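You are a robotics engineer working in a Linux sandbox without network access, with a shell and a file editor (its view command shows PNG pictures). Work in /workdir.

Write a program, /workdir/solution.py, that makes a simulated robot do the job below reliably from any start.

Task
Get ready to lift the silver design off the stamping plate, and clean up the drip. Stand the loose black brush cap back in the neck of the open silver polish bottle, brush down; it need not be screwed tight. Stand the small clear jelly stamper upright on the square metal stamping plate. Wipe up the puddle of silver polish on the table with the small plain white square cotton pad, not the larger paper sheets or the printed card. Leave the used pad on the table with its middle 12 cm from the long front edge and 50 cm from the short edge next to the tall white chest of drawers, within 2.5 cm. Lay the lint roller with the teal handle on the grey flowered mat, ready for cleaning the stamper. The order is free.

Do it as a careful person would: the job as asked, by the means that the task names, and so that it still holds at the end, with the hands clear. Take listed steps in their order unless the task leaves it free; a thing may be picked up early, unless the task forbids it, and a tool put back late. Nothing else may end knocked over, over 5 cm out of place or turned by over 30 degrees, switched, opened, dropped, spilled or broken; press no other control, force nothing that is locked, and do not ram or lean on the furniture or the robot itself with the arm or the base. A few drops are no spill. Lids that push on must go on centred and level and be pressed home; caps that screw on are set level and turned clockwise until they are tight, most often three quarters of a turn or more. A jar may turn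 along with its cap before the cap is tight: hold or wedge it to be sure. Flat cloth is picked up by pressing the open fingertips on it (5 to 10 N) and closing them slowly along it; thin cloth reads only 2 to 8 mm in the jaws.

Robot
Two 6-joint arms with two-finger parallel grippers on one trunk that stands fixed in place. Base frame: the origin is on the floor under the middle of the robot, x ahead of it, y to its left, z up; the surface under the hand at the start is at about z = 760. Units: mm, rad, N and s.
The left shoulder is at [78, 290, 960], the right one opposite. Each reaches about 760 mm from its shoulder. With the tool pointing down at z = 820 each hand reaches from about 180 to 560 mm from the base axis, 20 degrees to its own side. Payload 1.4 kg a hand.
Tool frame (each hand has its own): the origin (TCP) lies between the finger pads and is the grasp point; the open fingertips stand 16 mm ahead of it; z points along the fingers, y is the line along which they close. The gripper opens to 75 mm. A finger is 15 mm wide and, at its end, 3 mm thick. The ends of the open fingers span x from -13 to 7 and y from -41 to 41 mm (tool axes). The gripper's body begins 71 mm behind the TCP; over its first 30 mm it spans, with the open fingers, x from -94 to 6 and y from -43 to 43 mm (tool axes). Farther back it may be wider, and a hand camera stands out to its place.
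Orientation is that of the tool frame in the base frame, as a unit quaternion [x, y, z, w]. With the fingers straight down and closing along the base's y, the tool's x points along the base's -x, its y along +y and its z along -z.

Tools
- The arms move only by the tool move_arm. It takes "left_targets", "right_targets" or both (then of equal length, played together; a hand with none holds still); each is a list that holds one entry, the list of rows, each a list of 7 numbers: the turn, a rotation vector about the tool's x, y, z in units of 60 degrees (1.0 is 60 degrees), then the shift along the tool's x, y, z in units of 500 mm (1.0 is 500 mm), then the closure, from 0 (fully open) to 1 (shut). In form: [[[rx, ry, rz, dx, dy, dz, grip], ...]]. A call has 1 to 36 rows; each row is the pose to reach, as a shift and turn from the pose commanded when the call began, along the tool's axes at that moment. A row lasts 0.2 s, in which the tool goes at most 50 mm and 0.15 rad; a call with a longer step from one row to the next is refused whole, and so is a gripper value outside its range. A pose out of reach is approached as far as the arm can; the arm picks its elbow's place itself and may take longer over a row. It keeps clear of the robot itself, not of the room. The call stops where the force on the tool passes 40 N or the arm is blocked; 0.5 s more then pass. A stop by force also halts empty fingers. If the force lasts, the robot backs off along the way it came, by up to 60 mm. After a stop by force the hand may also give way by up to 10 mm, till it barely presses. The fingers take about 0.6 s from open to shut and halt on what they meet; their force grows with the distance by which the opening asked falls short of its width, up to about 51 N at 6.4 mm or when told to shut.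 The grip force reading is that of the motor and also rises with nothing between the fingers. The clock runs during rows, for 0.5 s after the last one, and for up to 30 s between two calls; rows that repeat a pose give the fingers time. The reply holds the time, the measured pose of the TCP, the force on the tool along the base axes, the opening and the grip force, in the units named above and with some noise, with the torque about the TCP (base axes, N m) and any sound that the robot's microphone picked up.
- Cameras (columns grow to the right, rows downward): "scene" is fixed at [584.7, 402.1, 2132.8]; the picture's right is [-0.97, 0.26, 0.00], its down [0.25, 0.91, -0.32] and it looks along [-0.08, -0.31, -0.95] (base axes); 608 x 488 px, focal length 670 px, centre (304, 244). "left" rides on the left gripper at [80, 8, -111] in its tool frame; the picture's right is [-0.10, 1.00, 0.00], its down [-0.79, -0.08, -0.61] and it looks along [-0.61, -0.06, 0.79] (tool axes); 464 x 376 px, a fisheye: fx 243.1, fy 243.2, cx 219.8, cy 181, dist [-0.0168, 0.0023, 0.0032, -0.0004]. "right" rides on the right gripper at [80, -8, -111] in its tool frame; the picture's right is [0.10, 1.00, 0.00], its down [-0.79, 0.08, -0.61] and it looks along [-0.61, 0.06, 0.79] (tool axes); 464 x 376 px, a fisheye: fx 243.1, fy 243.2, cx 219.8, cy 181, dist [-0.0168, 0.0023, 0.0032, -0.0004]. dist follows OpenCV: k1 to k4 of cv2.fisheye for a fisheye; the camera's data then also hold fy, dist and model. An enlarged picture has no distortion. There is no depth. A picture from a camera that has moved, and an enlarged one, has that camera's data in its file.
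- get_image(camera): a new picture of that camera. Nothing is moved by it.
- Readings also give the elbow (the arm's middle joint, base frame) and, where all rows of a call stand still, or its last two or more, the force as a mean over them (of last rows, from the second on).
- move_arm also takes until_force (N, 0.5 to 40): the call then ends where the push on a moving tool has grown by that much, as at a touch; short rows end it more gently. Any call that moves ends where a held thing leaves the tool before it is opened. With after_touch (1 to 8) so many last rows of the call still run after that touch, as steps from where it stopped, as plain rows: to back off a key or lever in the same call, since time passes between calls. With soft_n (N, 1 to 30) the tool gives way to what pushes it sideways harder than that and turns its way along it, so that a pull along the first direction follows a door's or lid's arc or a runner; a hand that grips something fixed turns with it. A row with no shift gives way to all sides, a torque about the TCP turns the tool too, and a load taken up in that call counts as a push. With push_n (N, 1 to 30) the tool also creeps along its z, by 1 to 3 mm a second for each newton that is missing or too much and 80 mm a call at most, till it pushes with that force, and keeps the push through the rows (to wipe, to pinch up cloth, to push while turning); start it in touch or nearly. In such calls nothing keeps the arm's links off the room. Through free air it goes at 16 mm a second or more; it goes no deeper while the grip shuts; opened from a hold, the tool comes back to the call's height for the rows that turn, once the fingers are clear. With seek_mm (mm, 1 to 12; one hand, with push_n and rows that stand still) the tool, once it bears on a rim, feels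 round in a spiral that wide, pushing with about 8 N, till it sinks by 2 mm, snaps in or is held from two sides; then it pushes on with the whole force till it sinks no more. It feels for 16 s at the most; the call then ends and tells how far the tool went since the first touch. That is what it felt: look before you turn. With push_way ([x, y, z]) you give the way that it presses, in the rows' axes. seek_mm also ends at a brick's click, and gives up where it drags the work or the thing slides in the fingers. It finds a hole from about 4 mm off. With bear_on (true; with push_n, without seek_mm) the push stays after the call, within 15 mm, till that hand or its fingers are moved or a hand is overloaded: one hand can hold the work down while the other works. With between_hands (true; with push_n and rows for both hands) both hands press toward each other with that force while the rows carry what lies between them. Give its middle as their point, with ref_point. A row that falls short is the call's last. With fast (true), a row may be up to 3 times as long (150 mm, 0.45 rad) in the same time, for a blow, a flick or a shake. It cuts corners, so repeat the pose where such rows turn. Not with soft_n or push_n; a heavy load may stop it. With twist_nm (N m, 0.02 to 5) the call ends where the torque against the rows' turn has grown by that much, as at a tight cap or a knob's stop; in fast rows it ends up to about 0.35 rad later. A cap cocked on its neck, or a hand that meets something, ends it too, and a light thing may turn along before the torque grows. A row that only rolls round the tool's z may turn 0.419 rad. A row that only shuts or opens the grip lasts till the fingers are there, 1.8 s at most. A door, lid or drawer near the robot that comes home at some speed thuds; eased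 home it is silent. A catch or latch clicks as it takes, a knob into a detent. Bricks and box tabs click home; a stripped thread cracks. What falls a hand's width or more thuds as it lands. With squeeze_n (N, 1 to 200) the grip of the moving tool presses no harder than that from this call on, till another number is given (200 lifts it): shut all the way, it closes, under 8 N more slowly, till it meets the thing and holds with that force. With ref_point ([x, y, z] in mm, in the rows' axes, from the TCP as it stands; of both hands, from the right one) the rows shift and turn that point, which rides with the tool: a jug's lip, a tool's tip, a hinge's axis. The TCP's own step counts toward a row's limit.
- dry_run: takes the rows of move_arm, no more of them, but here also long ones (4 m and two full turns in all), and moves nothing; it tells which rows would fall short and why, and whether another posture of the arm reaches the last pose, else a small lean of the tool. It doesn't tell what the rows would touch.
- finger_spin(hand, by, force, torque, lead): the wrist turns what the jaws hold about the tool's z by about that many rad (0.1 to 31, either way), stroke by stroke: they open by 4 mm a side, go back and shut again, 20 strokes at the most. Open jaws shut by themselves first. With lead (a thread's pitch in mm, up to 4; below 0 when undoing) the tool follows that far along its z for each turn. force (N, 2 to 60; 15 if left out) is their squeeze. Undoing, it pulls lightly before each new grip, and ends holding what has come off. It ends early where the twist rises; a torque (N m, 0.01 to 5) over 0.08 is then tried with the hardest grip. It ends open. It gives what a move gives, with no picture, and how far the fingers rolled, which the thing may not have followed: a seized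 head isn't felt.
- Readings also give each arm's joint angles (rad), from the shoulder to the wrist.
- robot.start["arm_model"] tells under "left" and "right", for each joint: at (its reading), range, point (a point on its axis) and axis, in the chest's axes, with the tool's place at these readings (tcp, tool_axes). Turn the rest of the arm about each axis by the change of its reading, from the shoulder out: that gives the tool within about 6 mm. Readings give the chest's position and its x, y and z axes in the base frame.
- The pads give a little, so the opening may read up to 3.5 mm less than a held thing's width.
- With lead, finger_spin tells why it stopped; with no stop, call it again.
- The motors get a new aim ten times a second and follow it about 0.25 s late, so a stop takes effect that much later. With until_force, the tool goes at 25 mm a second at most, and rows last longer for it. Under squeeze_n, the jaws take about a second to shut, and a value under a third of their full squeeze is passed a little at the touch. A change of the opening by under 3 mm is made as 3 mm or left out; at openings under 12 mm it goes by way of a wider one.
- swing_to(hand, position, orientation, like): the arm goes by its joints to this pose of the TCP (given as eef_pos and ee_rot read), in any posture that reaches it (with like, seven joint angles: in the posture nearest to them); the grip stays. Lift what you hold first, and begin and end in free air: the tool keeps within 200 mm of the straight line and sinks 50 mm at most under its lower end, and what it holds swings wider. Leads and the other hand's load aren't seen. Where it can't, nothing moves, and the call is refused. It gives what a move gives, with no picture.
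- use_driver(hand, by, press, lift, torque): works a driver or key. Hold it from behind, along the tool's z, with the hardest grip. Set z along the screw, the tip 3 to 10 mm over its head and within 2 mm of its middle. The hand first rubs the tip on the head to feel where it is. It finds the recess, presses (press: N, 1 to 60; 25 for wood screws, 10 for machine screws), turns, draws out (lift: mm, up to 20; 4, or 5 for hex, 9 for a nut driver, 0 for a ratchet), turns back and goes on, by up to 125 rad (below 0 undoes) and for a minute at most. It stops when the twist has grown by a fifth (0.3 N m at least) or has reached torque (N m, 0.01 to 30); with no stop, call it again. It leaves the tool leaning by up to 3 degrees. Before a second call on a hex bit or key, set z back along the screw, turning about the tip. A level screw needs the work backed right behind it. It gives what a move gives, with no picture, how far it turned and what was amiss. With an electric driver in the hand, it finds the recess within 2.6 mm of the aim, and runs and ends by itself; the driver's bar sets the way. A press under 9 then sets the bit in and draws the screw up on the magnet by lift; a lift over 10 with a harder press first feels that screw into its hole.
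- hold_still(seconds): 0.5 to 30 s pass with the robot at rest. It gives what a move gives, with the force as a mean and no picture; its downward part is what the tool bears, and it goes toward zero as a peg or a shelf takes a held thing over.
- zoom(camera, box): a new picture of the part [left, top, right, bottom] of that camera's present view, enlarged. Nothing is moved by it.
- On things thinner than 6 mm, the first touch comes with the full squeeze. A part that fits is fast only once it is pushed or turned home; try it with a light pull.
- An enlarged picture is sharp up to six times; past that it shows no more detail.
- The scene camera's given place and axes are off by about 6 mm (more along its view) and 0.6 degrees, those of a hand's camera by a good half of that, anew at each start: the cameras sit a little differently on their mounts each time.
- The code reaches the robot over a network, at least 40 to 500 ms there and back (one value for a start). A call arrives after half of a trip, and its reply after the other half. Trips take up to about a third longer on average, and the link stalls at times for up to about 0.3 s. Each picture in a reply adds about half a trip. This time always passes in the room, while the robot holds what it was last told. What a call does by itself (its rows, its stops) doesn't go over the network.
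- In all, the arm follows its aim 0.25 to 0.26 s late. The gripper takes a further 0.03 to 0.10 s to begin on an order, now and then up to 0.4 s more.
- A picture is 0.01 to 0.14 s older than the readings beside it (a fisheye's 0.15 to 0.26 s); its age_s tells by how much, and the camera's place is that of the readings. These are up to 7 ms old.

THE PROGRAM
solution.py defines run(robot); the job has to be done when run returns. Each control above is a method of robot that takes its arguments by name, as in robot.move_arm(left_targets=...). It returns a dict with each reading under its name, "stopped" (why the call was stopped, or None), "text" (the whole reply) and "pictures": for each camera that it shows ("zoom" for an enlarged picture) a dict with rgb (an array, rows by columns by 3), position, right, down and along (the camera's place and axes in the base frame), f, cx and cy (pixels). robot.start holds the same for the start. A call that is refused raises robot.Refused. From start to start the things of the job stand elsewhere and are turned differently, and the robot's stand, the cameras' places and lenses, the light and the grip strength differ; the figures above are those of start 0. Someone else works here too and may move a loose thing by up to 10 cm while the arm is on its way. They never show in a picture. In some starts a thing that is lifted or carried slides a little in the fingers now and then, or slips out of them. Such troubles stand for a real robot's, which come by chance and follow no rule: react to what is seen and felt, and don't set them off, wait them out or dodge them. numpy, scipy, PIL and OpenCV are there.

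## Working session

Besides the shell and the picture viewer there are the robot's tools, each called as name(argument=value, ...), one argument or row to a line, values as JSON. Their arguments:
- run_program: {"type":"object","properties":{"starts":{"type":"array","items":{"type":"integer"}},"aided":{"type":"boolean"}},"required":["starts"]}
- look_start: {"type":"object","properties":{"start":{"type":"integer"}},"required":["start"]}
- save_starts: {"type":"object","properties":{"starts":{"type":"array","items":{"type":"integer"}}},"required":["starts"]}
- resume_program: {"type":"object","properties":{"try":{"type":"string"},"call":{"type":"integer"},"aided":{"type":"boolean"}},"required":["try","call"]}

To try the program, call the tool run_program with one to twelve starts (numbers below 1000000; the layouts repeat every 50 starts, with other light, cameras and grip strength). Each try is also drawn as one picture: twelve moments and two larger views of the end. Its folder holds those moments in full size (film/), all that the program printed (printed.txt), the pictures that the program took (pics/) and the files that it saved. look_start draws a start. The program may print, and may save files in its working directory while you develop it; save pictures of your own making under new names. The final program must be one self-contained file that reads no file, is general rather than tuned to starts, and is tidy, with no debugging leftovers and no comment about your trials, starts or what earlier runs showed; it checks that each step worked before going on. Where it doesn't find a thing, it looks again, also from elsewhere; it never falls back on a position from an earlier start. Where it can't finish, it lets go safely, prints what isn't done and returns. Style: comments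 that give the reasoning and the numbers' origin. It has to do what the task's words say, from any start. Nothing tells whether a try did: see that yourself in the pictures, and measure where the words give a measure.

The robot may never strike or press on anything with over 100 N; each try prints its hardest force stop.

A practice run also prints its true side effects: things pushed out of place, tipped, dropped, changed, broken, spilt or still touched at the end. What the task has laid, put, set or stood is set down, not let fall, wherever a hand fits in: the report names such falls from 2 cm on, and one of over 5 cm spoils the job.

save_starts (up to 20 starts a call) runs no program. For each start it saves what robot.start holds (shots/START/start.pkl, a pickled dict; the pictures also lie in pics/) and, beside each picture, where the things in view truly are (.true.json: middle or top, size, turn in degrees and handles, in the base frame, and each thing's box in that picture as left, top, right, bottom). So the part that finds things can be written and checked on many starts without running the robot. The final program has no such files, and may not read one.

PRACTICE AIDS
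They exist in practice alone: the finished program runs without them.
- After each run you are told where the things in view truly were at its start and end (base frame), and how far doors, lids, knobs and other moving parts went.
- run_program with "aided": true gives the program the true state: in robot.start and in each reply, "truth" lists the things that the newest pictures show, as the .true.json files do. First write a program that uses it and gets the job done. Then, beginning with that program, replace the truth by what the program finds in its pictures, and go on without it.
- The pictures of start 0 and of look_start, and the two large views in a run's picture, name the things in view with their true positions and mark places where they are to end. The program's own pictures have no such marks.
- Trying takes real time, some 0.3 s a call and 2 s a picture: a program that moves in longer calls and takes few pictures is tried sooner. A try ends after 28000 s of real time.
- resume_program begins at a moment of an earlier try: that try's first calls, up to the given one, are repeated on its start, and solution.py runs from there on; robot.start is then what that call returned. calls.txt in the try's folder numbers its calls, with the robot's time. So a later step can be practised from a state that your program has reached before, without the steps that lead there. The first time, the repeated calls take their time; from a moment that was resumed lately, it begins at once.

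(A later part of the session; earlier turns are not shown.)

```bash
cd /workdir; cat src/c_arm.py src/d_plan.py
```

```text
# ---------------------------------------------------------------- arms

# Joint ranges and link lengths as robot.start["arm_model"] gives them (its third joint is fixed).
LOW = np.array([-2.583, -1.536, 0.035, -1.536, 0.035, -2.059])
HIGH = np.array([3.019, 2.059, 3.054, 1.536, 3.107, 2.059])
UPPER_ARM, FOREARM, FOREARM_BEND = 264.0, np.hypot(60, 245), np.arctan2(60, 245)
WRIST_TO_TCP = np.array([44.0, 0.0, 166.3])
OPEN = 75.0
# A finger's outline as its camera sees it, in tool axes, with y counted from the pad.
FINGER = np.array([(-29, 0, -14), (-20.5, 0, 0), (-8, 0, 15.5), (6.5, 0, 15.5), (6.5, 1.9, 15.8), (6.5, 2.3, 15.2),
                   (6.5, 4.3, 4), (6.5, 6.4, -8), (6.5, 7.8, -16)])


class Arm:
    """One arm. Poses given to it and by it are true ones, as the hand camera sees them on the mat.

    The readings differ from the truth mostly by a fixed offset of each joint. These offsets are
    fitted to all sightings so far; what is left of the last sighting is applied near to it.
    """

    # Expected sizes of: joint offsets, the shoulder's place, the links' sag.
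    PRIOR = np.array([0.04] * 6 + [8.0] * 3 + [0.015] * 2)
    # A joint sticks till its aim is this far off (measured, and taken a little short).
    STICK = np.array([0.0045, 0.0105, 0.004, 0.002, 0.005, 0.004])

    def __init__(self, robot, side):
        self.robot, self.side = robot, side
        self.sign = 1.0 if side == "right" else -1.0
        self.shoulder = np.array([60.0, -300.0 * self.sign, 960.0])
        self.reply = robot.start
        self.aim = self.reading()
        self.closure = 0.0
        self.mat = None
        self.errors = np.zeros(len(self.PRIOR))
        self.sightings = []
        self.rest = None
        self.lens = View(robot.start["pictures"][side])
        p, R = self.reading()
        self.mount = R.T @ (self.lens.C - p), R.T @ self.lens.R

    # -- readings and kinematics

    def reading(self):
        return (np.array(self.reply[self.side + "_eef_pos"], float),
                Rotation.from_quat(self.reply[self.side + "_ee_rot"]).as_matrix())

    def joints(self):
        return np.delete(self.reply[self.side + "_joint angles"], 2)

    def width(self):
        return self.reply[self.side + "_width"]

    def links(self, q):
        """Shoulder, elbow, both wrist points, and the tool's place and axes, for joint angles."""
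        R = turn(2, self.sign * q[..., 0])
        points = [self.shoulder + R @ [20.0, 0, 0]]
        for joint, link in ((1, [0, 0, UPPER_ARM]), (2, [-60.0, 0, 245]), (3, [0, 0, 74.0])):
            R = R @ turn(1, q[..., joint])
            points.append(points[-1] + R @ link)
        R = R @ turn(0, self.sign * (q[..., 4] - np.pi / 2)) @ turn(2, self.sign * q[..., 5])
        return (*points, points[-1] + R @ WRIST_TO_TCP, R)

    def forward(self, q):
        return self.links(q)[4:]

    def inverse(self, p, R):
        """Joint angles (elbow up) for tool poses, and by how much the arm could stretch farther."""
        x, z = R[..., 0], R[..., 2]
        wrist = p - R @ WRIST_TO_TCP - self.shoulder
        azimuth = np.arctan2(wrist[..., 1], wrist[..., 0])
        out, side = heading(azimuth), heading(azimuth + np.pi / 2)
        pitch = np.arctan2((z * out).sum(-1), z[..., 2]) % (2 * np.pi)
        r = (wrist * out).sum(-1) - 20 - 74 * np.sin(pitch)
        h = wrist[..., 2] - 74 * np.cos(pitch)
        span = np.hypot(r, h)
        bend = np.arccos(np.clip((span ** 2 - UPPER_ARM ** 2 - FOREARM ** 2) / (2 * UPPER_ARM * FOREARM), -1, 1))
        lift = np.arctan2(r, h) - np.arctan2(FOREARM * np.sin(bend), UPPER_ARM + FOREARM * np.cos(bend))
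        x0 = np.cos(pitch)[..., None] * out - np.sin(pitch)[..., None] * UP
        roll = np.arctan2((x * np.cross(z, x0)).sum(-1), (x * x0).sum(-1))
        yaw = -np.arcsin(np.clip((z * side).sum(-1), -1, 1))
        elbow = bend + FOREARM_BEND
        q = [self.sign * azimuth, lift, elbow, pitch - lift - elbow, np.pi / 2 + self.sign * yaw, self.sign * roll]
        return np.stack(q, -1), UPPER_ARM + FOREARM - span

    def _offsets(self, q, errors):
        sag = np.zeros_like(q)
        forearm = np.sin(q[..., 1] + q[..., 2] - FOREARM_BEND)
        sag[..., 1] = errors[9] * (np.sin(q[..., 1]) + forearm / 2)
        sag[..., 2] = errors[10] * forearm
        return errors[:6] + sag

    def _modelled(self, q, errors):
        p, R = self.forward(q + self._offsets(q, errors))
        return p + errors[6:9], R

    def _leftover(self, q):
        if self.rest is None:
            return np.zeros(6)
        near, rest = self.rest
        return np.exp(-np.sum((q - near) ** 2, -1) / 0.25)[..., None] * rest

    def true_pose(self, q):
        p, R = self._modelled(q, self.errors)
        rest = self._leftover(q)
        return p + rest[..., :3], spin(rest[..., 3:]) @ R

    def pose(self):
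        return self.true_pose(self.inverse(*self.reading())[0])

    def solve(self, p, R):
        """The joint readings at which the tool truly has a pose, and the reach to spare."""
        p = p - self.errors[6:9]
        q, _ = self.inverse(p, R)
        rest = self._leftover(q - self._offsets(q, self.errors))
        q, spare = self.inverse(p - rest[..., :3], spin(-rest[..., 3:]) @ R)
        q = q - self._offsets(q, self.errors)
        bend = q[..., 2] - FOREARM_BEND  # the controller, too, must take the elbow for bent
        return q, np.minimum(spare, (UPPER_ARM + FOREARM) * bend * np.abs(bend) / 8)

    # -- the hand camera

    def _camera(self, p, R):
        return p + R @ self.mount[0], R @ self.mount[1]

    def find_fingers(self):
        """Corrects the camera's place on the hand by the outlines of the open fingers."""
        p, R = self.pose()
        view = self.enlarged(p + np.array([[6, 39, 15], [6, -39, 15]]) @ R.T, 14).placed(*self.mount)
        finger = polyline(FINGER, 4) + [0, self.width() / 2, 0]
        offset = np.zeros(3)
        for blur, reach, step, halvings in ((3, 12, 1, 0), (1.2, 1, 0.25, 1)):
            edges = Edges(view, blur)
            offset, score = search(lambda v: edges.score([v[:, None] + finger * [1, s, 1] for s in (1, -1)]),
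                                   offset, [reach] * 3, [step] * 3, halvings)
        if score > 0.55:
            self.mount = self.mount[0] - offset, self.mount[1]
        return score > 0.55

    def camera(self):
        return self.lens.placed(*self._camera(*self.pose()))

    def picture(self):
        picture = self.robot.get_image(camera=self.side)["pictures"][self.side]
        return View(picture).placed(*self._camera(*self.pose()))

    def enlarged(self, points, margin=8):
        """An enlarged picture of the part of the view that holds the points."""
        camera = self.camera()
        uv = camera.pixels(points)
        half = max((np.ptp(uv, axis=0) / 2).max() + margin, 40)
        middle = (uv.min(0) + uv.max(0)) / 2
        box = np.concatenate([np.maximum(middle - half, 0), np.minimum(middle + half, camera.size)])
        if (box[2:] - box[:2]).min() < 20:
            raise Trouble("the place to look at is out of the hand camera's view")
        view = View(self.robot.zoom(camera=self.side, box=box.tolist())["pictures"]["zoom"])
        return view.placed(camera.C, camera.R)

    def locate(self):
        """Finds the hand's true pose over the mat. Returns the picture, or None if it did not."""
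        self.reply = self.robot.hold_still(seconds=0.5)
        picture = self.picture()
        view = self.mat.locate(picture, 12) if self.sightings else None
        view = view or self.mat.locate(picture, 36)  # 6 degrees and 20 mm at the worst
        if view is None:
            return None
        q = self.inverse(*self.reading())[0]
        self.sightings = [s for s in self.sightings if np.abs(s[0] - q).max() > 0.04] + [(q, view.C, view.R)]
        qs, Cs, Rs = map(np.array, zip(*self.sightings))

        def misses(errors):  # the joints' play is about 1.5 mm and 0.3 degrees
            C, R = self._camera(*self._modelled(qs, errors))
            turns = rotvec(R @ Rs.transpose(0, 2, 1))
            return np.concatenate([(C - Cs).ravel() / 1.5, turns.ravel() / 0.005, errors / self.PRIOR])

        self.errors = least_squares(misses, self.errors, x_scale=self.PRIOR, loss="soft_l1", f_scale=2).x
        R = view.R @ self.mount[1].T
        p_model, R_model = self._modelled(q, self.errors)
        self.rest = q, np.concatenate([view.C - R @ self.mount[0] - p_model, rotvec(R @ R_model.T)])
        return view

    # -- motion

    def play(self, poses, opening=None, **options):
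        """Sends poses (as the readings count them), a row each."""
        if opening is not None:
            self.closure = float(np.clip(1 - opening / OPEN, 0, 1))
        for first in range(0, len(poses), 36):
            p0, R0 = self.aim
            part = poses[first:first + 36]
            rows = [[*(rotvec(R0.T @ R) / (np.pi / 3)), *(R0.T @ (p - p0) / 500), self.closure] for p, R in part]
            self.reply = self.robot.move_arm(**{self.side + "_targets": [np.array(rows).tolist()]}, **options)
            self.aim = part[-1]
            if self.reply["stopped"]:
                self.aim = self.reading()
                raise Trouble(f"the {self.side} arm was stopped: {self.reply['stopped']}")

    def rows(self, stations, step):
        """Poses along straight lines in joint space, from the present aim through the stations."""
        poses, q0 = [], self.inverse(*self.aim)[0]
        for q1 in stations:
            p, R = self.forward(np.linspace(q0, q1, 21))
            longest = max(np.linalg.norm(np.diff(p, axis=0), axis=1).max() / step,
                          np.linalg.norm(rotvec(R[1:] @ R[:-1].transpose(0, 2, 1)), axis=1).max() / 0.13)
            count = max(1, int(np.ceil(20 * longest)))
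            poses += zip(*self.forward(np.linspace(q0, q1, count + 1)[1:]))
            q0 = q1
        return poses

    def swing(self, stations, step=40, opening=None):
        """A move through free air that ends with a dying wiggle.

        The wiggle frees the joints of their friction's lag (up to 10 mm), so that the arm rests
        where it is aimed.
        """
        wiggle = np.array([1, 1, -1, 1.5, 1.5, 1.5]) * 0.014
        ending = [np.clip(stations[-1] + a * wiggle, LOW, HIGH) for a in (1, -0.8, 0.6, -0.4, 0.2, 0)]
        self.play(self.rows(stations, step) + [self.forward(q) for q in ending], opening)
        self.aim = self.reading()

    def shift(self, p, R, step=12, opening=None, **options):
        """Goes straight to a true pose near by. Each joint's aim leads it by as much as it sticks."""
        p0, R0 = self.pose()
        now, aim = self.inverse(*self.reading())[0], self.inverse(*self.aim)[0]
        parts = np.linspace(0, 1, int(np.linalg.norm(p - p0) // 20) + 2)[:, None]
        q, _ = self.solve(p0 + parts * (p - p0), spin(parts * rotvec(R @ R0.T)) @ R0)
        way = np.clip(np.diff(q, axis=0) / 0.0015, -1, 1)
        lead = way * np.clip(np.sign(way) * (aim - now), self.STICK, 2.5 * self.STICK)
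        stations = now + q - q[0] + np.vstack([lead[:1], lead])
        stations = np.clip(stations, LOW + 0.005, HIGH - 0.005)
        stations[:, 2] = np.maximum(stations[:, 2], FOREARM_BEND + 0.08)
        self.play(self.rows(stations, step), opening, **options)

    def glide(self, way, R, step, **options):
        """Moves the aim by a true offset, so that it keeps whatever lead it has on the tool."""
        q, _ = self.solve(self.pose()[0] + np.linspace(0, 1, 5)[:, None] * way, R)
        self.play(self.rows(self.inverse(*self.aim)[0] + q[1:] - q[0], step), **options)

    def settle(self, p, R, within, tries=4):
        """Goes to a pose near by and corrects by sight till the tool is within so many mm of it."""
        for _ in range(tries):
            self.shift(p, R)
            self.locate()
            here, axes = self.pose()
            miss = max(np.linalg.norm(here - p), 40 * np.linalg.norm(rotvec(axes @ R.T)))
            if miss < within:
                break
        return miss

    def jaws(self, opening, **options):
        self.play([self.aim] * 3, opening, **options)
        return self.width()

    def aside(self, x, y, azimuth):
        """Joint angles for a place high over the arm's own side of the table, fingers down."""
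        return self.inverse(np.array([x, -y * self.sign, 1005.0]), leaning(-azimuth * self.sign, 0.0))[0]

    def park(self):
        """Goes where the arm hides nothing from the scene camera."""
        self.swing([self.aside(300, 400, 0.5), self.aside(130, 490, 1.22)])


# ---------------------------------------------------------------- planning

def hand_shape(arm, opening):
    """The hand as balls (x, y, z, radius) in tool axes; from its description and side views."""
    balls = []
    for z, back, thick in ((15.5, -9, 3), (9, -14, 3.5), (2, -19, 4.5), (-6, -25, 6), (-14, -30, 9.5),
                           (-23, -37, 13), (-33, -47, 17.5), (-45, -63, 23), (-57, -86, 28)):
        for x in np.linspace(6.5, back, int((6.5 - back) / 10) + 2):
            for y in (opening / 2, opening / 2 + thick):
                balls += [(x, y, z, 0), (x, -y, z, 0)]
    for x in np.linspace(-2, -89, 6):
        for y in np.linspace(-1, 1, 6):
            balls += [(x, y * max(38, opening / 2 + 21), -69, 9), (x, y * 38, -86, 9)]
    balls += [(-44, 0, -110, 34), (-44, 0, -135, 34), (-44, 0, -165, 40), (-44, 0, -200, 40), (-85, 0, -103, 16)]
    x, y, z = arm.mount[0]
    balls += [(rod, y, z - 12, 7) for rod in range(-10, 80, 10)] + [(x + 7.5, y, z - 10, 18)]
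    return np.array(balls, float)


# An obstacle is a pair: a function that gives the level distance of points from it, and its top.
TABLE = (lambda points: np.zeros(points.shape[:-1]), MAT_Z)


def block(x, radius, top, half=(0, 0), ahead=0.0):
    """An obstacle at a thing's place: a rectangle, so far ahead along its heading, with a rim."""
    R = turn(2, x[2] if len(x) > 2 else 0.0)[:2, :2]

    def distance(points):
        local = (points[..., :2] - x[:2]) @ R - [ahead, 0]
        return np.linalg.norm(np.maximum(np.abs(local) - half, 0), axis=-1) - radius

    return distance, top


def clearance(balls, p, R, obstacles):
    """For each pose, the least gap between balls that ride with it and the obstacles."""
    points = p[:, None] + balls[:, :3] @ R.transpose(0, 2, 1)
    radii = np.broadcast_to(balls[:, 3], points.shape[:2])
    gaps = np.full(radii.shape, 40.0)
    for distance, top in obstacles:
        low = points[..., 2] - radii < top + 40
        gap = np.hypot(np.maximum(distance(points[low]), 0), np.maximum(points[low][:, 2] - top, 0)) - radii[low]
        gaps[low] = np.minimum(gaps[low], gap)
    return gaps.min(1)


def raised(arm, p, height, plumb=10.0):
    """A place over p: straight up at first, then also a little nearer, for the reach's sake."""
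    return p + height * UP - 0.25 * max(height - plumb, 0) * unit((p - arm.shoulder) * [1, 1, 0])


def stretch(arm, p, R, plumb=10.0):
    """How near poses and the way down to them are to the arm's limits; infinite beyond them."""
    cost = 0.0
    for place in (p, raised(arm, p, max(45, plumb), plumb)):
        q, spare = arm.solve(place, R)
        room = np.minimum(q - LOW, HIGH - q).min(-1)
        near = np.exp(-np.abs(spare) / 7) + np.exp(-np.abs(room) / 0.06)
        cost = cost + np.where((spare > 2) & (room > 0.02), near, np.inf)
    return cost


def crowding(arm, p, R, opening, obstacles, plumb=10.0):
    """How near the hand comes to things, at poses and on the way down; infinite where it touches."""
    balls = hand_shape(arm, opening)
    gaps = [clearance(balls, raised(arm, p, height, plumb), R, obstacles) for height in (0, 12, 28)]
    gap = np.min(gaps + [clearance(balls[balls[:, 2] < -20], p, R, [TABLE])], 0)
    return np.where(gap > 1.5, 3 * np.exp(-np.abs(gap) / 5), np.inf)


def cheapest(cost, further):
    """The least of cost + further(indices) and its index; further is slow, and never below 0."""
    order = np.argsort(cost)[:min(np.isfinite(cost).sum(), 12000)]
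    best = (np.inf, 0)
    for first in range(0, len(order), 400):
        part = order[first:first + 400]
        if cost[part[0]] > best[0]:
            break
        total = cost[part] + further(part)
        best = min(best, (total.min(), part[total.argmin()]))
    return best


def grasp_axes(axis, across, pitch, roll):
    """Tool axes for holding a rod: the fingers close across it and point pitch off its axis.

    They come from the side opposite to across, rolled about the axis; the hand's body lies over
    the end to which the axis points, its camera over the other.
    """
    inward = np.cos(roll)[:, None] * across + np.sin(roll)[:, None] * np.cross(axis, across)
    z = np.cos(pitch)[:, None] * axis + np.sin(pitch)[:, None] * inward
    x = np.cos(pitch)[:, None] * inward - np.sin(pitch)[:, None] * axis
    return np.stack([x, np.cross(z, x), z], -1)
```

```bash
cd /workdir; cat src/e_things.py src/f_survey.py
```

```text
# ---------------------------------------------------------------- the things' shapes

def lifted(x, z):
    return np.stack([x[..., 0], x[..., 1], z + 0 * x[..., 0]], -1)


class Shape:
    """A kind of thing, known by its outline. Its place is x, y and, unless it is round, a heading.

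    The least scores lie between those of the real thing and of the best look-alike on this table.
    """

    headings = ()

    def __init__(self, name, least, least_close):
        self.name, self.least, self.least_close = name, least, least_close

    def blocks(self, x):
        return []

    def fit(self, view, x, reach, edges=None):
        """The place within reach mm of x that fits a view best, and its score."""
        size = np.linalg.norm(lifted(x, MAT_Z) - view.C) / view.f[0]  # mm a pixel
        scale = np.array([1, 1, 1 / self.radius])[:len(x)]
        coarse = max(0.8, reach / 8)
        for blur, step, halvings in ((max(coarse / size, 1.2), coarse, 0), (1.3, coarse / 2, 2)):
            seen = edges or Edges(view, blur)
            x, score = search(lambda x: seen.score(self.lines(x, view.C)), x,
                              np.minimum(reach, [99, 99, 6 * step][:len(x)]) * scale, step * scale, halvings)
            reach = 2 * step
        return x, score

    def find(self, plan, count=8):
        """The likeliest places in a plan, with their scores, the best first."""
        maps, cue = np.array(self.scans(plan)), self.cue(plan)
        scores, found = maps.max(0) + cue, []
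        for _ in range(count):
            row, column = k = np.unravel_index(scores.argmax(), scores.shape)
            cv2.circle(scores, (int(column), int(row)), int(6 / plan.step), -9.0, -1)
            start = np.append(plan.points[k][:2], self.headings[maps[:, row, column].argmax():][:1])
            x, score = self.fit(plan.view, start, 0.8, plan)
            found.append((x, self.judge(plan, x, score + cue[k])))
        return sorted(found, key=lambda f: -f[1])

    def scans(self, plan):
        return [plan.scan(self.lines(np.array([0, 0, angle]), 1e4 * UP)) for angle in self.headings]

    def cue(self, plan):
        """A map of what speaks against a place apart from its outline; 0 where nothing does."""
        return np.zeros_like(plan.relief)

    def judge(self, plan, x, score):
        return score


class Upright(Shape):
    """A round thing that stands; its rings are (radius, z)."""

    def __init__(self, name, least, least_close, rings, tiers):
        super().__init__(name, least, least_close)
        self.rings, self.tiers = rings, tiers
        self.radius = max(radius for radius, _ in rings)

    def blocks(self, x):
        return [block(x, radius, top) for radius, top in self.tiers]

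    def lines(self, x, eye):
        return [arc(lifted(x, z), UP, radius, eye) for radius, z in self.rings]

    def scans(self, plan):
        return [np.mean([plan.scan([ring]) for ring in self.lines(np.zeros(2), np.array([1.0, 0, 1e4]))], 0)]


class Stamper(Upright):
    def cue(self, plan):
        """Its rings are faint, but its head is milky: nothing in it is as dark as the bare mat."""
        darkest = cv2.erode(plan.blurred(plan.relief, 1.0), disc(10 / plan.step))
        return plan.overhead(np.clip(darkest, 0, 0.2), 812.0) - 0.2


class Square(Shape):
    headings = np.radians(np.arange(0, 90, 3.0))

    def __init__(self, name, least, least_close, side, z):
        super().__init__(name, least, least_close)
        self.radius, self.z = side / 2, z

    def lines(self, x, eye):
        out = [heading(x[..., 2] + k * np.pi / 2)[..., None, :] * self.radius for k in range(5)]
        middle = lifted(x, self.z)[..., None, :]
        return [middle + out[k] + np.linspace(-0.9, 0.9, 21)[:, None] * out[k + 1] for k in range(4)]


class Plate(Square):
    def cue(self, plan):
        """A sheet's corner has two of its sides, but is plain; the plate is etched all over."""
        detail = np.abs(plan.blurred(plan.relief, 0.4) - plan.blurred(plan.relief, 1.0))
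        busy = np.minimum(plan.blurred(np.minimum(detail, 0.04), 3) / 0.02, 1)
        return 0.8 * (plan.blurred(busy, 12) - 1)


CAP_RADIUS, CAP_LENGTH, BRUSH_END = 8.15, 32.0, 61.0  # the last counts from the cap's top


def cap_lines(top, axis, eye):
    """The outline of the cap and its stem; axis points from its top to the brush."""
    mouth = top + CAP_LENGTH * axis
    return [*flanks(top, mouth, CAP_RADIUS, eye, 17), arc(top + 0.8 * axis, axis, 8.0, eye, 1.2, 5.08, 11),
            arc(mouth, axis, CAP_RADIUS, eye, -1.3, 1.3, 11), *flanks(mouth + 3 * axis, mouth + 16 * axis, 2.0, eye, 6)]


class LyingCap(Shape):
    """Its place is that of the middle of its body, which is black and has no pattern."""

    headings = np.radians(np.arange(0, 360, 6.0))
    radius, z = CAP_LENGTH / 2, MAT_Z + 9

    def lines(self, x, eye):
        axis = heading(x[..., 2])
        return cap_lines(lifted(x, self.z) - self.radius * axis, axis, eye)

    def blocks(self, x):
        return [block(x, 0, self.z + CAP_RADIUS, (self.radius, CAP_RADIUS))]

    def cue(self, plan):
        dark = plan.blurred(plan.relief < -0.35, 4)
        return plan.overhead(np.minimum(dark, 0.6), self.z) - 0.6

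    def judge(self, plan, x, score):
        along = plan.along(grid(lifted(x, self.z + 3), (13, 6), 1.0, x[2]).transpose(1, 0, 2))
        return score + along.mean() + 2 * np.minimum(along, 0).mean()  # its shading runs lengthwise


class Roller(Shape):
    """Its heading points from the handle to the roll; its place is where the two meet."""

    radius, z = 106.5, TABLE_Z + 23
    ROLL_RADIUS, ROLL_END = 23.0, 103.0
    HANDLE = ((-104, 7.0), (-88, 11.0), (-60, 10.4), (-14, 7.6))  # place along it, radius

    def lines(self, x, eye):
        middle, axis = lifted(x, self.z), heading(x[..., 2])
        side = unit(np.cross(axis, eye - middle))[..., None, :]
        places = np.linspace(-104, -14, 25)[:, None]
        spine = middle[..., None, :] + places * axis[..., None, :]
        radii = np.interp(places, *zip(*self.HANDLE))
        ends = [middle + s * axis for s in (2.0, self.ROLL_END)]
        return [spine + radii * side, spine - radii * side, arc(middle - 106 * axis, axis, 5.5, eye, 1.6, 4.7, 5),
                *flanks(*ends, self.ROLL_RADIUS, eye, 13),
                *(arc(end, axis, self.ROLL_RADIUS, eye, -1.3, 1.3, 15) for end in ends)]

    def blocks(self, x):
        return [block(x, 0, self.z + 23, (56, self.ROLL_RADIUS), 50), block(x, 0, self.z + 11, (53, 11), -53)]

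    def find(self, plan, count=8):
        """Tries each long teal patch as the handle, either way round."""
        hue, saturation, _ = cv2.split(cv2.cvtColor(cv2.GaussianBlur(plan.view.rgb, (0, 0), 1), cv2.COLOR_RGB2HSV))
        teal = plan.overhead(np.uint8((np.abs(hue - 94.0) < 14) & (saturation > 75)), self.z)
        labels, count = ndimage.label(broad(teal, 3 / plan.step))
        found = []
        for label in range(1, count + 1):
            xy = plan.points[labels == label][:, :2]
            _, spread, (along, _) = np.linalg.svd(xy - xy.mean(0), full_matrices=False)
            length, width = np.sqrt(12 / len(xy)) * spread
            if 70 < length < 135 and 12 < width < 32:
                for axis in (along, -along):
                    start = xy.mean(0) + axis * ((xy - xy.mean(0)) @ axis).min() + self.radius * axis
                    found.append(self.fit(plan.view, np.append(start, np.arctan2(axis[1], axis[0])), 8))
        return sorted(found, key=lambda f: -f[1])


NECK_Z, SEATED_Z = 808.5, 834.2  # the bottle's rim, and the top of the cap in its place
BODY = [(12.75, 787), (13.75, 762.25)]
BOTTLE = Upright("the open bottle", 0.42, 0.3, [(4.125, NECK_Z), (5.625, NECK_Z)] + BODY, [(14, 795), (7, NECK_Z)])
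CAPPED = Upright("the capped bottle", 0.42, 0.3, [(8.0, SEATED_Z - 0.8)] + BODY, [(14, 795), (8.2, SEATED_Z)])
STAMPER = Stamper("the stamper", 0.27, 0.2, [(14.9, 761.5), (16.7, 799.5), (16.6, 804.25), (13.1, 816)], [(17, 819)])
NAIL_STAND = Upright("a nail stand", 0.42, 0.3, [(15.85, 762), (11.25, 762)], [(17, 796)])
PLATE = Plate("the plate", 0.3, 0.3, 59.4, MAT_Z + 1)
PAD = Square("the cotton pad", 0.7, 0.3, 55, TABLE_Z + 2)
CAP = LyingCap("the brush cap", 0.55, 0.25)
ROLLER = Roller("the lint roller", 0.55, 0.25)


# ---------------------------------------------------------------- the table as a whole

class Survey:
    """What the scene camera shows while the arms are parked."""

    def __init__(self, mat, bottle):
        self.mat = mat
        mat.refresh()
        self.half = np.abs(mat.outline() - mat.centre).max(0)[:2]
        self.near = Plan(mat.views, mat.centre, self.half, 0.4, 25)
        middle, half = at_height(mat.centre + [-130, 40, 0], TABLE_Z), (320, 500)
        self.wide = Plan(mat.scene.cover(corners(middle, half), 0.9), middle, half, 1.0)
        self.places, self.bottle = {}, bottle
        for shape in (BOTTLE, CAPPED, PLATE, CAP, STAMPER):
            self.seek(shape, self.near)
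        for shape in (ROLLER, PAD):
            self.seek(shape, self.wide)
        known = [x[:2] for x in (self[BOTTLE], self[CAPPED], self[STAMPER]) if x is not None]
        self.stands = [x for x, score in NAIL_STAND.find(self.near) if score > NAIL_STAND.least
                       and all(np.linalg.norm(x - other) > 20 for other in known)]
        self.clutter = self._clutter()

    def __getitem__(self, shape):
        return self.places.get(shape)

    def seek(self, shape, plan):
        """Notes the place at which a plan shows a thing, if it does."""
        for x, score in shape.find(plan, 12):
            if score > shape.least and self._credible(shape, x, score, plan):
                self.places[shape] = x
                return

    def _credible(self, shape, x, score, plan):
        if shape is CAPPED:  # the other bottles have caps, too
            return self[BOTTLE] is None and self.bottle is not None and np.linalg.norm(x - self.bottle) < 110
        if shape is STAMPER:  # other things' rings are like its own
            return all(rival.fit(plan.view, x, 6, plan)[1] < max(0.5, 1.3 * score) for rival in (NAIL_STAND, BOTTLE, CAPPED))
        if shape is CAP:
            return self[CAPPED] is None
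        if shape is PLATE:  # a corner of the mat has two of its sides
            return self.on_mat(lifted(x, MAT_Z), 36)
        return shape is not PAD or not self.on_mat(lifted(x, MAT_Z), 0)  # the sheets lie on the mat

    def on_mat(self, points, margin):
        return (np.abs(self.mat.local(points)) < MAT_HALF - margin).all(-1)

    def around(self):
        """A sharp plan that also takes in the table round the mat."""
        return Plan(self.mat.scene.cover(self.mat.outline(125), 0.4), self.mat.centre, self.half + 125, 0.4)

    def obstacles(self, without=None):
        things = [(shape, x) for shape, x in self.places.items() if shape is not without]
        return [b for shape, x in things + [(NAIL_STAND, x) for x in self.stands] for b in shape.blocks(x)] + self.clutter

    def _clutter(self):
        """Whatever has sharp edges beside and behind the mat, taken as tall as it might be for its width."""
        plan = self.wide
        shade = np.log(plan.view.rgb + 12.0)
        sharp = np.linalg.norm(plan.blurred(shade, 0.9) - plan.blurred(shade, 2.5), axis=2) > 0.04
        sharp &= ndimage.minimum_filter(plan.seen, 15) & ~self.on_mat(plan.points, -9)
        sharp &= self.mat.local(plan.points)[..., 0] > -MAT_HALF[0] - 10
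        for shape, x in self.places.items():
            for distance, _ in shape.blocks(x):
                sharp &= distance(plan.points) > 20
        found = []
        for gap, width, height in ((3, 4, 15), (8, 22, 72), (3, 58, 180)):  # pens, polish bottles, jars
            mask = ndimage.binary_fill_holes(cv2.morphologyEx(np.uint8(broad(sharp, 1)), cv2.MORPH_CLOSE, disc(gap)))
            mask &= ~self.on_mat(plan.points, -9)
            found.append((plan.distance_to(broad(mask, width / 2)), TABLE_Z + height))
        return found

    def bare_mat(self):
        """A function that tells how far points lie inside the part of the mat on which nothing is."""
        plan = self.near
        shade, mat = np.log(grey(plan.view.rgb) + 12), self.on_mat(plan.points, 0) & plan.seen
        pale = np.maximum(plan.relief, shade - np.percentile(shade[mat], 30) - 0.25)
        taken = broad(plan.blurred(pale, 1.0) > 0.3, 14 / plan.step) | ~mat  # sheets and cards
        things = self.obstacles(ROLLER)
        if self[PLATE] is not None:
            things.append(block(self[PLATE], 0, MAT_Z, (30, 30)))
        for distance, _ in things:
            taken |= distance(plan.points) < 1
        inside = plan.distance_to(taken)
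        return lambda points: inside(points) * self.on_mat(points, 0)

    def puddles(self):
        """The patches of polish on the bare table, as their points, the largest first.

        Silver is hardly darker than the table, but bluer by about 8 per cent, also in a shadow.
        """
        plan = self.wide
        shade = np.log(plan.view.rgb + 12.0)
        tint = plan.blurred(shade[..., 2] - shade[..., 0], 1.5)
        tint -= cv2.resize(ndimage.median_filter(tint[::5, ::5], 19), tuple(plan.view.size))
        before_mat = -MAT_HALF[0] - self.mat.local(plan.points)[..., 0]
        bare = ndimage.minimum_filter(plan.seen, 15) & (before_mat > 10) & (before_mat < 215)  # within the table
        things = self.obstacles() + ([] if self[PAD] is None else [block(self[PAD], 0, TABLE_Z, (27, 27))])
        for distance, _ in things:
            bare &= distance(plan.points) > 5
        labels, _ = ndimage.label(broad((tint > 0.035) & bare, 2))
        found = []
        for label, box in enumerate(ndimage.find_objects(labels), 1):
            around = tuple(slice(max(side.start - 8, 0), side.stop + 8) for side in box)
            patch = labels[around] == label
            plain = np.abs(plan.relief[around][cv2.dilate(np.uint8(patch), disc(7)) > 0]) < 0.4
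            if patch.sum() > 40 and max(patch.shape) < 120 and plain.mean() > 0.95 and tint[around][patch].max() < 0.2:
                found.append(plan.points[around][patch])
        return sorted(found, key=len, reverse=True)


def table_edge(views, start, out, half):
    """A point of the table's edge and its outward direction, or None.

    It is sought along rays from start outward, up to half to either side. The wooden floor beyond
    the edge is far redder than the table; a shadow's edge makes no such step.
    """
    side, offsets, reach = np.cross(UP, out), np.arange(-half, half + 1, 3.0), np.arange(320.0)
    rgb = mosaic(views, start + offsets[:, None, None] * side + reach[:, None] * out)
    shade = np.log(rgb + 12)
    step = ndimage.gaussian_filter(shade[..., 0] - shade[..., 2], (0.7, 3), order=(0, 1))
    step *= ndimage.minimum_filter1d(rgb.max(2), 17, axis=1) > 0
    first = (step > 0.015).argmax(1)
    k, rise = peak(np.where(np.abs(reach - first[:, None] - 5) <= 8, step, 0))
    offsets, k = offsets[rise > 0.02], k[rise > 0.02]
    if len(k) < 10:
        return None
    fit = least_squares(lambda v: v[0] + v[1] * offsets - k, [np.median(k), 0], loss="cauchy", f_scale=2, x_scale=[1, 0.01])
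    good = np.abs(fit.fun) < 3
    if good.sum() < max(10, 0.6 * len(k)) or abs(fit.x[1]) > 0.2:
        return None
    middle = offsets[good].mean()
    return start + middle * side + (fit.x[0] + fit.x[1] * middle) * out, unit(out - fit.x[1] * side)
```

```bash
cd /workdir; cat src/g_errand.py
```

```text
# ---------------------------------------------------------------- moving a thing

def frame(x):
    """The origin (on the floor) and axes of a thing at a place."""
    return lifted(x, 0.0), turn(2, x[..., 2] if x.shape[-1] > 2 else 0 * x[..., 0])


def compose(outer, inner):
    return outer[0] + (outer[1] @ inner[0][..., None])[..., 0], outer[1] @ inner[1]


def pick_out(arrays, index):
    return tuple(a[index] for a in arrays)


def sight(arm, shape, x, reach):
    """A thing's place as the hand camera shows it, within reach mm of x."""
    points = np.concatenate(shape.lines(x, arm.camera().C))
    view = arm.enlarged(points, 10 + 2 * reach) if shape.radius < 20 else arm.picture()
    x, score = shape.fit(view, x, reach)
    if score < shape.least_close:
        raise Trouble(f"{shape.name} is not where it was")
    return x


class Errand:
    """Takes a thing from its place to a goal, with the arm and the grip that suit both ends.

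    A grip is a pose of the tool in the thing's own frame, a goal is a place for that frame; grips()
    and goals() give many of each, with their costs. BALLS is the thing's shape in its frame.
    """

    PLUMB = 10.0  # the last part of the way down, which has to be vertical

    def __init__(self, arms, survey):
        self.survey, self.x = survey, survey[self.SHAPE]
        self.obstacles = survey.obstacles(without=self.SHAPE)
        self.targets, self.holding = self.goals(), False
        options = []
        for arm in arms:
            *grips, cost = self.grips(arm)
            picks = compose(frame(self.x), grips)
            cost = cost + stretch(arm, *picks)
            ok = np.isfinite(cost)
            cost[ok] += crowding(arm, *pick_out(picks, ok), self.OPENING, self.obstacles)
            best = np.argsort(cost)[:min(np.isfinite(cost).sum(), 120)]
            options.append((*self.pair(arm, pick_out(grips, best), cost[best], frame(self.x)), arm))
        self.cost, self.grip, self.goal, self.arm = min(options, key=lambda option: option[0])
        if not np.isfinite(self.cost):
            raise Trouble(f"neither arm can take {self.SHAPE.name} to its place")

    def pair(self, arm, grips, cost, start):
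        """The cheapest grip and goal, after their cost. Less turning of the joints is better."""
        *goals, extra = self.targets
        if not len(cost) or not len(extra):
            return np.inf, None, None
        i, j = combinations(np.arange(len(cost)), np.arange(len(extra)))
        places = compose(pick_out(goals, j), pick_out(grips, i))
        way = arm.solve(*places)[0] - arm.solve(*compose(start, grips))[0][i]
        cost = cost[i] + extra[j] + stretch(arm, *places, self.PLUMB) + 0.06 * (way ** 2).sum(-1)
        total, k = cheapest(cost, lambda k: crowding(arm, *pick_out(places, k), self.OPENING, self.obstacles, self.PLUMB))
        return total, pick_out(grips, i[k]), pick_out(goals, j[k])

    def run(self):
        self.base = frame(self.x)  # the frame over which the hand is
        self.take()
        self.carry()
        self.deliver()

    def over(self, height):
        p, R = compose(self.base, self.grip)
        return raised(self.arm, p, height), R

    def take(self):
        arm = self.arm
        arm.swing([arm.aside(300, 400, 0.5), arm.solve(*self.over(130))[0], arm.solve(*self.over(70))[0]],
                  opening=self.OPENING)
        arm.locate()
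        for height, within, reach in ((30, 3, 12), (10, 1.5, 4), (0, 1, 2)):
            self.x = sight(arm, self.SHAPE, self.x, reach)
            self.base = frame(self.x)
            miss = arm.settle(*self.over(height), within)
        if miss > 4:
            raise Trouble(f"the hand does not get to {self.SHAPE.name}")
        self.holding, self.taken = True, self.grip
        arm.jaws(0, squeeze_n=self.SQUEEZE)
        self.check_hold()

    def check_hold(self):
        if not self.WIDTH[0] < self.arm.width() < self.WIDTH[1]:
            raise Trouble(f"{self.SHAPE.name} is not in the fingers as it should be")

    def outline(self, eye):
        return self.SHAPE.lines(0 * self.x, eye)

    def look_at_grip(self, *others):
        """Follows a slide or turn between the pads. Returns the picture, which also shows others."""
        self.check_hold()
        arm, (p, R) = self.arm, self.taken
        lines = [(line - p) @ R for line in self.outline(p + R @ arm.mount[0])]
        here, axes = arm.pose()
        points = np.concatenate([here + np.concatenate(lines) @ axes.T, *others])
        view = arm.enlarged(points, 22) if np.ptp(arm.camera().pixels(points), axis=0).max() < 200 else arm.picture()

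        def score(v):  # along the line of sight the picture says little, so no slide is preferred
            moved = [line @ turn(1, -v[:, 3]) + v[:, None, :3] for line in lines]
            return edges.score(moved) - 0.02 * np.log1p((v / [1.5, 0.7, 1.5, 0.04]) ** 2).sum(-1)

        slip = np.zeros(4)
        for blur, reach, step, halvings in ((0.7, [9, 0, 9, 0.45], [1, 1, 1, 0.03], 0),
                                            (0.25, [1.5, 0.5, 1.5, 0.03], [0.5, 0.5, 0.5, 0.015], 2)):
            edges = Edges(view.placed(*arm.mount), max(1.2, blur * view.f[0] / 140))  # blur is in mm
            slip, quality = search(score, slip, reach, step, halvings)
        if quality > self.SHAPE.least_close:
            R = R @ turn(1, -slip[3])
            self.grip = p - R @ slip[:3], R
        return view

    def travel(self, base):
        """Carries the thing to over another frame, as low as is clear, so that a slip does no harm."""
        arm, (p, R) = self.arm, self.grip
        load = np.column_stack([(self.BALLS[:, :3] - p) @ R, self.BALLS[:, 3]])
        balls = np.vstack([hand_shape(arm, self.WIDTH[1]), load])
        ends = [compose(b, self.grip) for b in (self.base, base)]
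        for height in (18, 25, 33, 42, 52, 65, 80, 100, 130):
            q = [arm.solve(raised(arm, p, height), R)[0] for p, R in ends]
            if clearance(balls, *arm.true_pose(np.linspace(*q, 40)), self.obstacles + [TABLE]).min() > 11:
                break
        arm.shift(*self.over(10))
        arm.shift(*self.over(height))
        self.check_hold()
        self.base = base
        arm.swing(q[1:], step=25)
        arm.locate()

    def carry(self):
        for _ in range(3):
            self.travel((self.goal[0] + (self.PLUMB - 10) * UP, self.goal[1]))
            before = self.grip
            self.look_at_grip()
            if np.linalg.norm(rotvec(before[1].T @ self.grip[1])) < 0.1:
                return
            cost, _, goal = self.pair(self.arm, [a[None] for a in self.grip], np.zeros(1), self.base)
            if not np.isfinite(cost):
                break
            self.goal = goal
        raise Trouble(f"{self.SHAPE.name} has turned in the fingers")

    def deliver(self):
        self.set_down()

    def set_down(self):
        """Lowers the thing till it is aimed 1.5 mm into what it stands on; the soft arm takes that up."""
        self.arm.settle(*self.over(10), 2)
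        self.look_at_grip()
        self.arm.settle(*self.over(3), 1.5, 2)
        self.arm.settle(*self.over(-1.5), 2, 2)
        self.let_go()

    def let_go(self):
        self.arm.jaws(self.OPENING)
        self.holding = False

    def release(self):
        """Puts back what is still in the fingers."""
        if self.holding:
            with contextlib.suppress(Trouble):
                self.travel(frame(self.x))
                self.set_down()
        self.let_go()


def rod(places, radii, z):
    return np.array([(s, 0, z, r) for s, r in np.broadcast(places, radii)], float)


class StamperErrand(Errand):
    SHAPE, OPENING, SQUEEZE, WIDTH = STAMPER, 50.0, 20, (25, 37)
    BALLS = np.array([(0, 0, z, 18) for z in (775, 789, 803)], float)

    def grips(self, arm):
        """By its widest part, which is above its middle, so that it hangs upright."""
        azimuth, lean = combinations(np.radians(np.arange(0, 360, 7.5)), np.radians(np.arange(-50, 61, 5.0)))
        return np.tile(801 * UP, (len(lean), 1)), leaning(azimuth, lean), lean ** 2

    def goals(self):
        yaw = np.radians(np.arange(0, 360, 7.5))
        return np.tile(at_height(self.survey[PLATE], PLATE.z - MAT_Z), (len(yaw), 1)), turn(2, yaw), 0 * yaw

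    def deliver(self):
        plate = sight(self.arm, PLATE, self.survey[PLATE], 6)
        self.base = at_height(plate, self.base[0][2]), self.base[1]
        self.set_down()


class RollerErrand(Errand):
    SHAPE, OPENING, SQUEEZE, WIDTH = ROLLER, 44.0, 40, (10, 26)
    BALLS = np.vstack([rod(np.arange(-96, 0, 12), 11, ROLLER.z), rod(np.arange(10, 97, 12), 23, ROLLER.z)])

    def grips(self, arm):
        """By the handle, near to the roll, which is the heavy end, but clear of it."""
        way, place, pitch = combinations([1.0, -1.0], np.arange(-28.0, -71, -14), np.radians(np.arange(55, 136, 5.0)))
        R = turn(2, np.arccos(way)) @ grasp_axes(heading(0.0), -UP, pitch, 0 * pitch)
        p = place[:, None] * heading(0.0) + ROLLER.z * UP
        hand, (roll, handle) = hand_shape(arm, self.WIDTH[0]), ROLLER.blocks(np.zeros(3))
        gap = np.minimum(clearance(hand, p, R, [roll]), clearance(hand[hand[:, 2] < -50], p, R, [handle]))
        return p, R, np.where(gap > 6, (place / 70) ** 2 + (pitch - 1.6) ** 2, np.inf)

    def goals(self):
        """Places with the roll on the bare mat, the roomier the better.

        The handle is held off the ground by the roll, so at need it may jut over a sheet or the edge.
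        """
        mat = self.survey.mat
        x, y, yaw = combinations(*(np.arange(-h, h, 8.0) for h in MAT_HALF), np.radians(np.arange(0, 360, 7.5)))
        origin = at_height(mat.centre, MAT_Z - TABLE_Z) + np.stack([x, y, 0 * x], -1) @ turn(2, mat.yaw).T
        points = origin[:, None] + self.BALLS[:, :1] * heading(yaw)[:, None]
        room = self.survey.bare_mat()(points) - self.BALLS[:, 3]
        ok = (room[:, self.BALLS[:, 0] > 0].min(1) > 7) & self.survey.on_mat(points, -15).all(1)
        ok[ok] = clearance(self.BALLS, origin[ok], turn(2, yaw[ok]), self.obstacles) > 8
        return origin[ok], turn(2, yaw[ok]), 4 * np.exp(-np.maximum(room[ok].min(1), -3) / 10)


class CapErrand(Errand):
    SHAPE, OPENING, SQUEEZE, WIDTH, PLUMB = CAP, 28.0, 20, (12, 19), 46.0
    BALLS = np.vstack([rod([-10, 0, 10], 9, CAP.z), rod(np.arange(18, 44, 5), 3, CAP.z)])
    TOP = np.array([-CAP.radius, 0, CAP.z])

    def grips(self, arm):
        """Slantwise from behind its top, so that the same grip can also hold it upright.

        The fingertips' corner comes 24 mm from the cap's mouth and 2.5 mm over the mat.
        """
        pitch, roll = combinations(np.radians(np.arange(40, 61, 2.0)), np.radians(np.arange(-20, 21, 2.5)))
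        R = grasp_axes(heading(0.0), -UP, pitch, roll)
        inward = np.cos(pitch)[:, None] * R[..., 0] + np.sin(pitch)[:, None] * R[..., 2]
        drop = (6.5 - 11 * np.abs(np.sin(roll))) / np.cos(roll)
        p = self.TOP + [CAP_LENGTH - 24, 0, 0] + drop[:, None] * inward - R @ FINGER[3]
        return p, R, (roll / 0.35) ** 2 + ((pitch - 0.95) / 0.5) ** 2

    def goals(self):
        yaw = np.radians(np.arange(0, 360, 3.0))
        Q = turn(2, yaw) @ turn(1, np.pi / 2)
        return at_height(self.survey[BOTTLE], SEATED_Z) - Q @ self.TOP, Q, 0 * yaw

    def outline(self, eye):
        return super().outline(eye)[:4]  # upright, the cap hides its stem from the camera

    def point(self, s):
        """In tool axes, the point of the cap's axis that is s from its top."""
        return (self.TOP + [s, 0, 0] - self.grip[0]) @ self.grip[1]

    def where(self, s):
        p, R = self.arm.pose()
        return p + R @ self.point(s)

    def look(self, reach):
        """Sees the cap and the bottle in one picture, so that the camera's own errors drop out."""
        self.arm.locate()
        view = self.look_at_grip(np.concatenate(BOTTLE.lines(self.bottle, self.arm.camera().C)))
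        if reach:
            self.bottle, score = BOTTLE.fit(view, self.bottle, reach)
            if score < BOTTLE.least_close:
                raise Trouble("the open bottle is not where it was")

    def steer(self, s, target):
        """Moves a point of the cap's axis to a target, and the axis to the vertical."""
        R = self.arm.pose()[1]
        tilt = np.cross(R @ (self.point(1) - self.point(0)), -UP)
        R = spin(tilt) @ R if np.linalg.norm(tilt) > 0.02 else R
        self.arm.shift(target - R @ self.point(s), R, step=6)

    def feed(self, s, depth):
        """Lowers the brush's end, or the cap's mouth, past the rim. Either has about 1.4 mm of play.

        Where it comes to rest on the rim, it is tried a little nearer and farther, since the
        camera tells that worst.
        """
        away = unit((at_height(self.bottle, 0) - self.arm.camera().C) * [1, 1, 0])
        for nudge in (0, 1, -1, 2, -2):
            for _ in range(7):
                self.steer(s, at_height(self.bottle, NECK_Z + 4) + nudge * away)
                self.look(0)
                miss = self.where(s) - at_height(self.bottle, NECK_Z + 4) - nudge * away
                if np.linalg.norm(miss / [0.6, 0.6, 2.0]) < 1:
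                    break
            for z in (NECK_Z - 1, NECK_Z - depth):
                self.steer(s, at_height(self.bottle, z) + nudge * away)
                self.look(0)
            if self.where(s)[2] < NECK_Z - 3:
                return np.linalg.norm(self.where(s)[:2] - self.bottle) < 4
        return False

    def deliver(self):
        self.bottle = self.survey[BOTTLE]
        self.look(6)
        self.steer(BRUSH_END, at_height(self.bottle, NECK_Z + 10))
        self.look(2)
        if not self.feed(BRUSH_END, 7):
            raise Trouble("the brush does not find the bottle's neck")
        self.holding = False  # from here on the neck holds the cap, if the hand has to let go
        self.steer(BRUSH_END, at_height(self.bottle, NECK_Z - 16))
        self.look(0)
        self.feed(CAP_LENGTH, 7.5)
        self.let_go()
```

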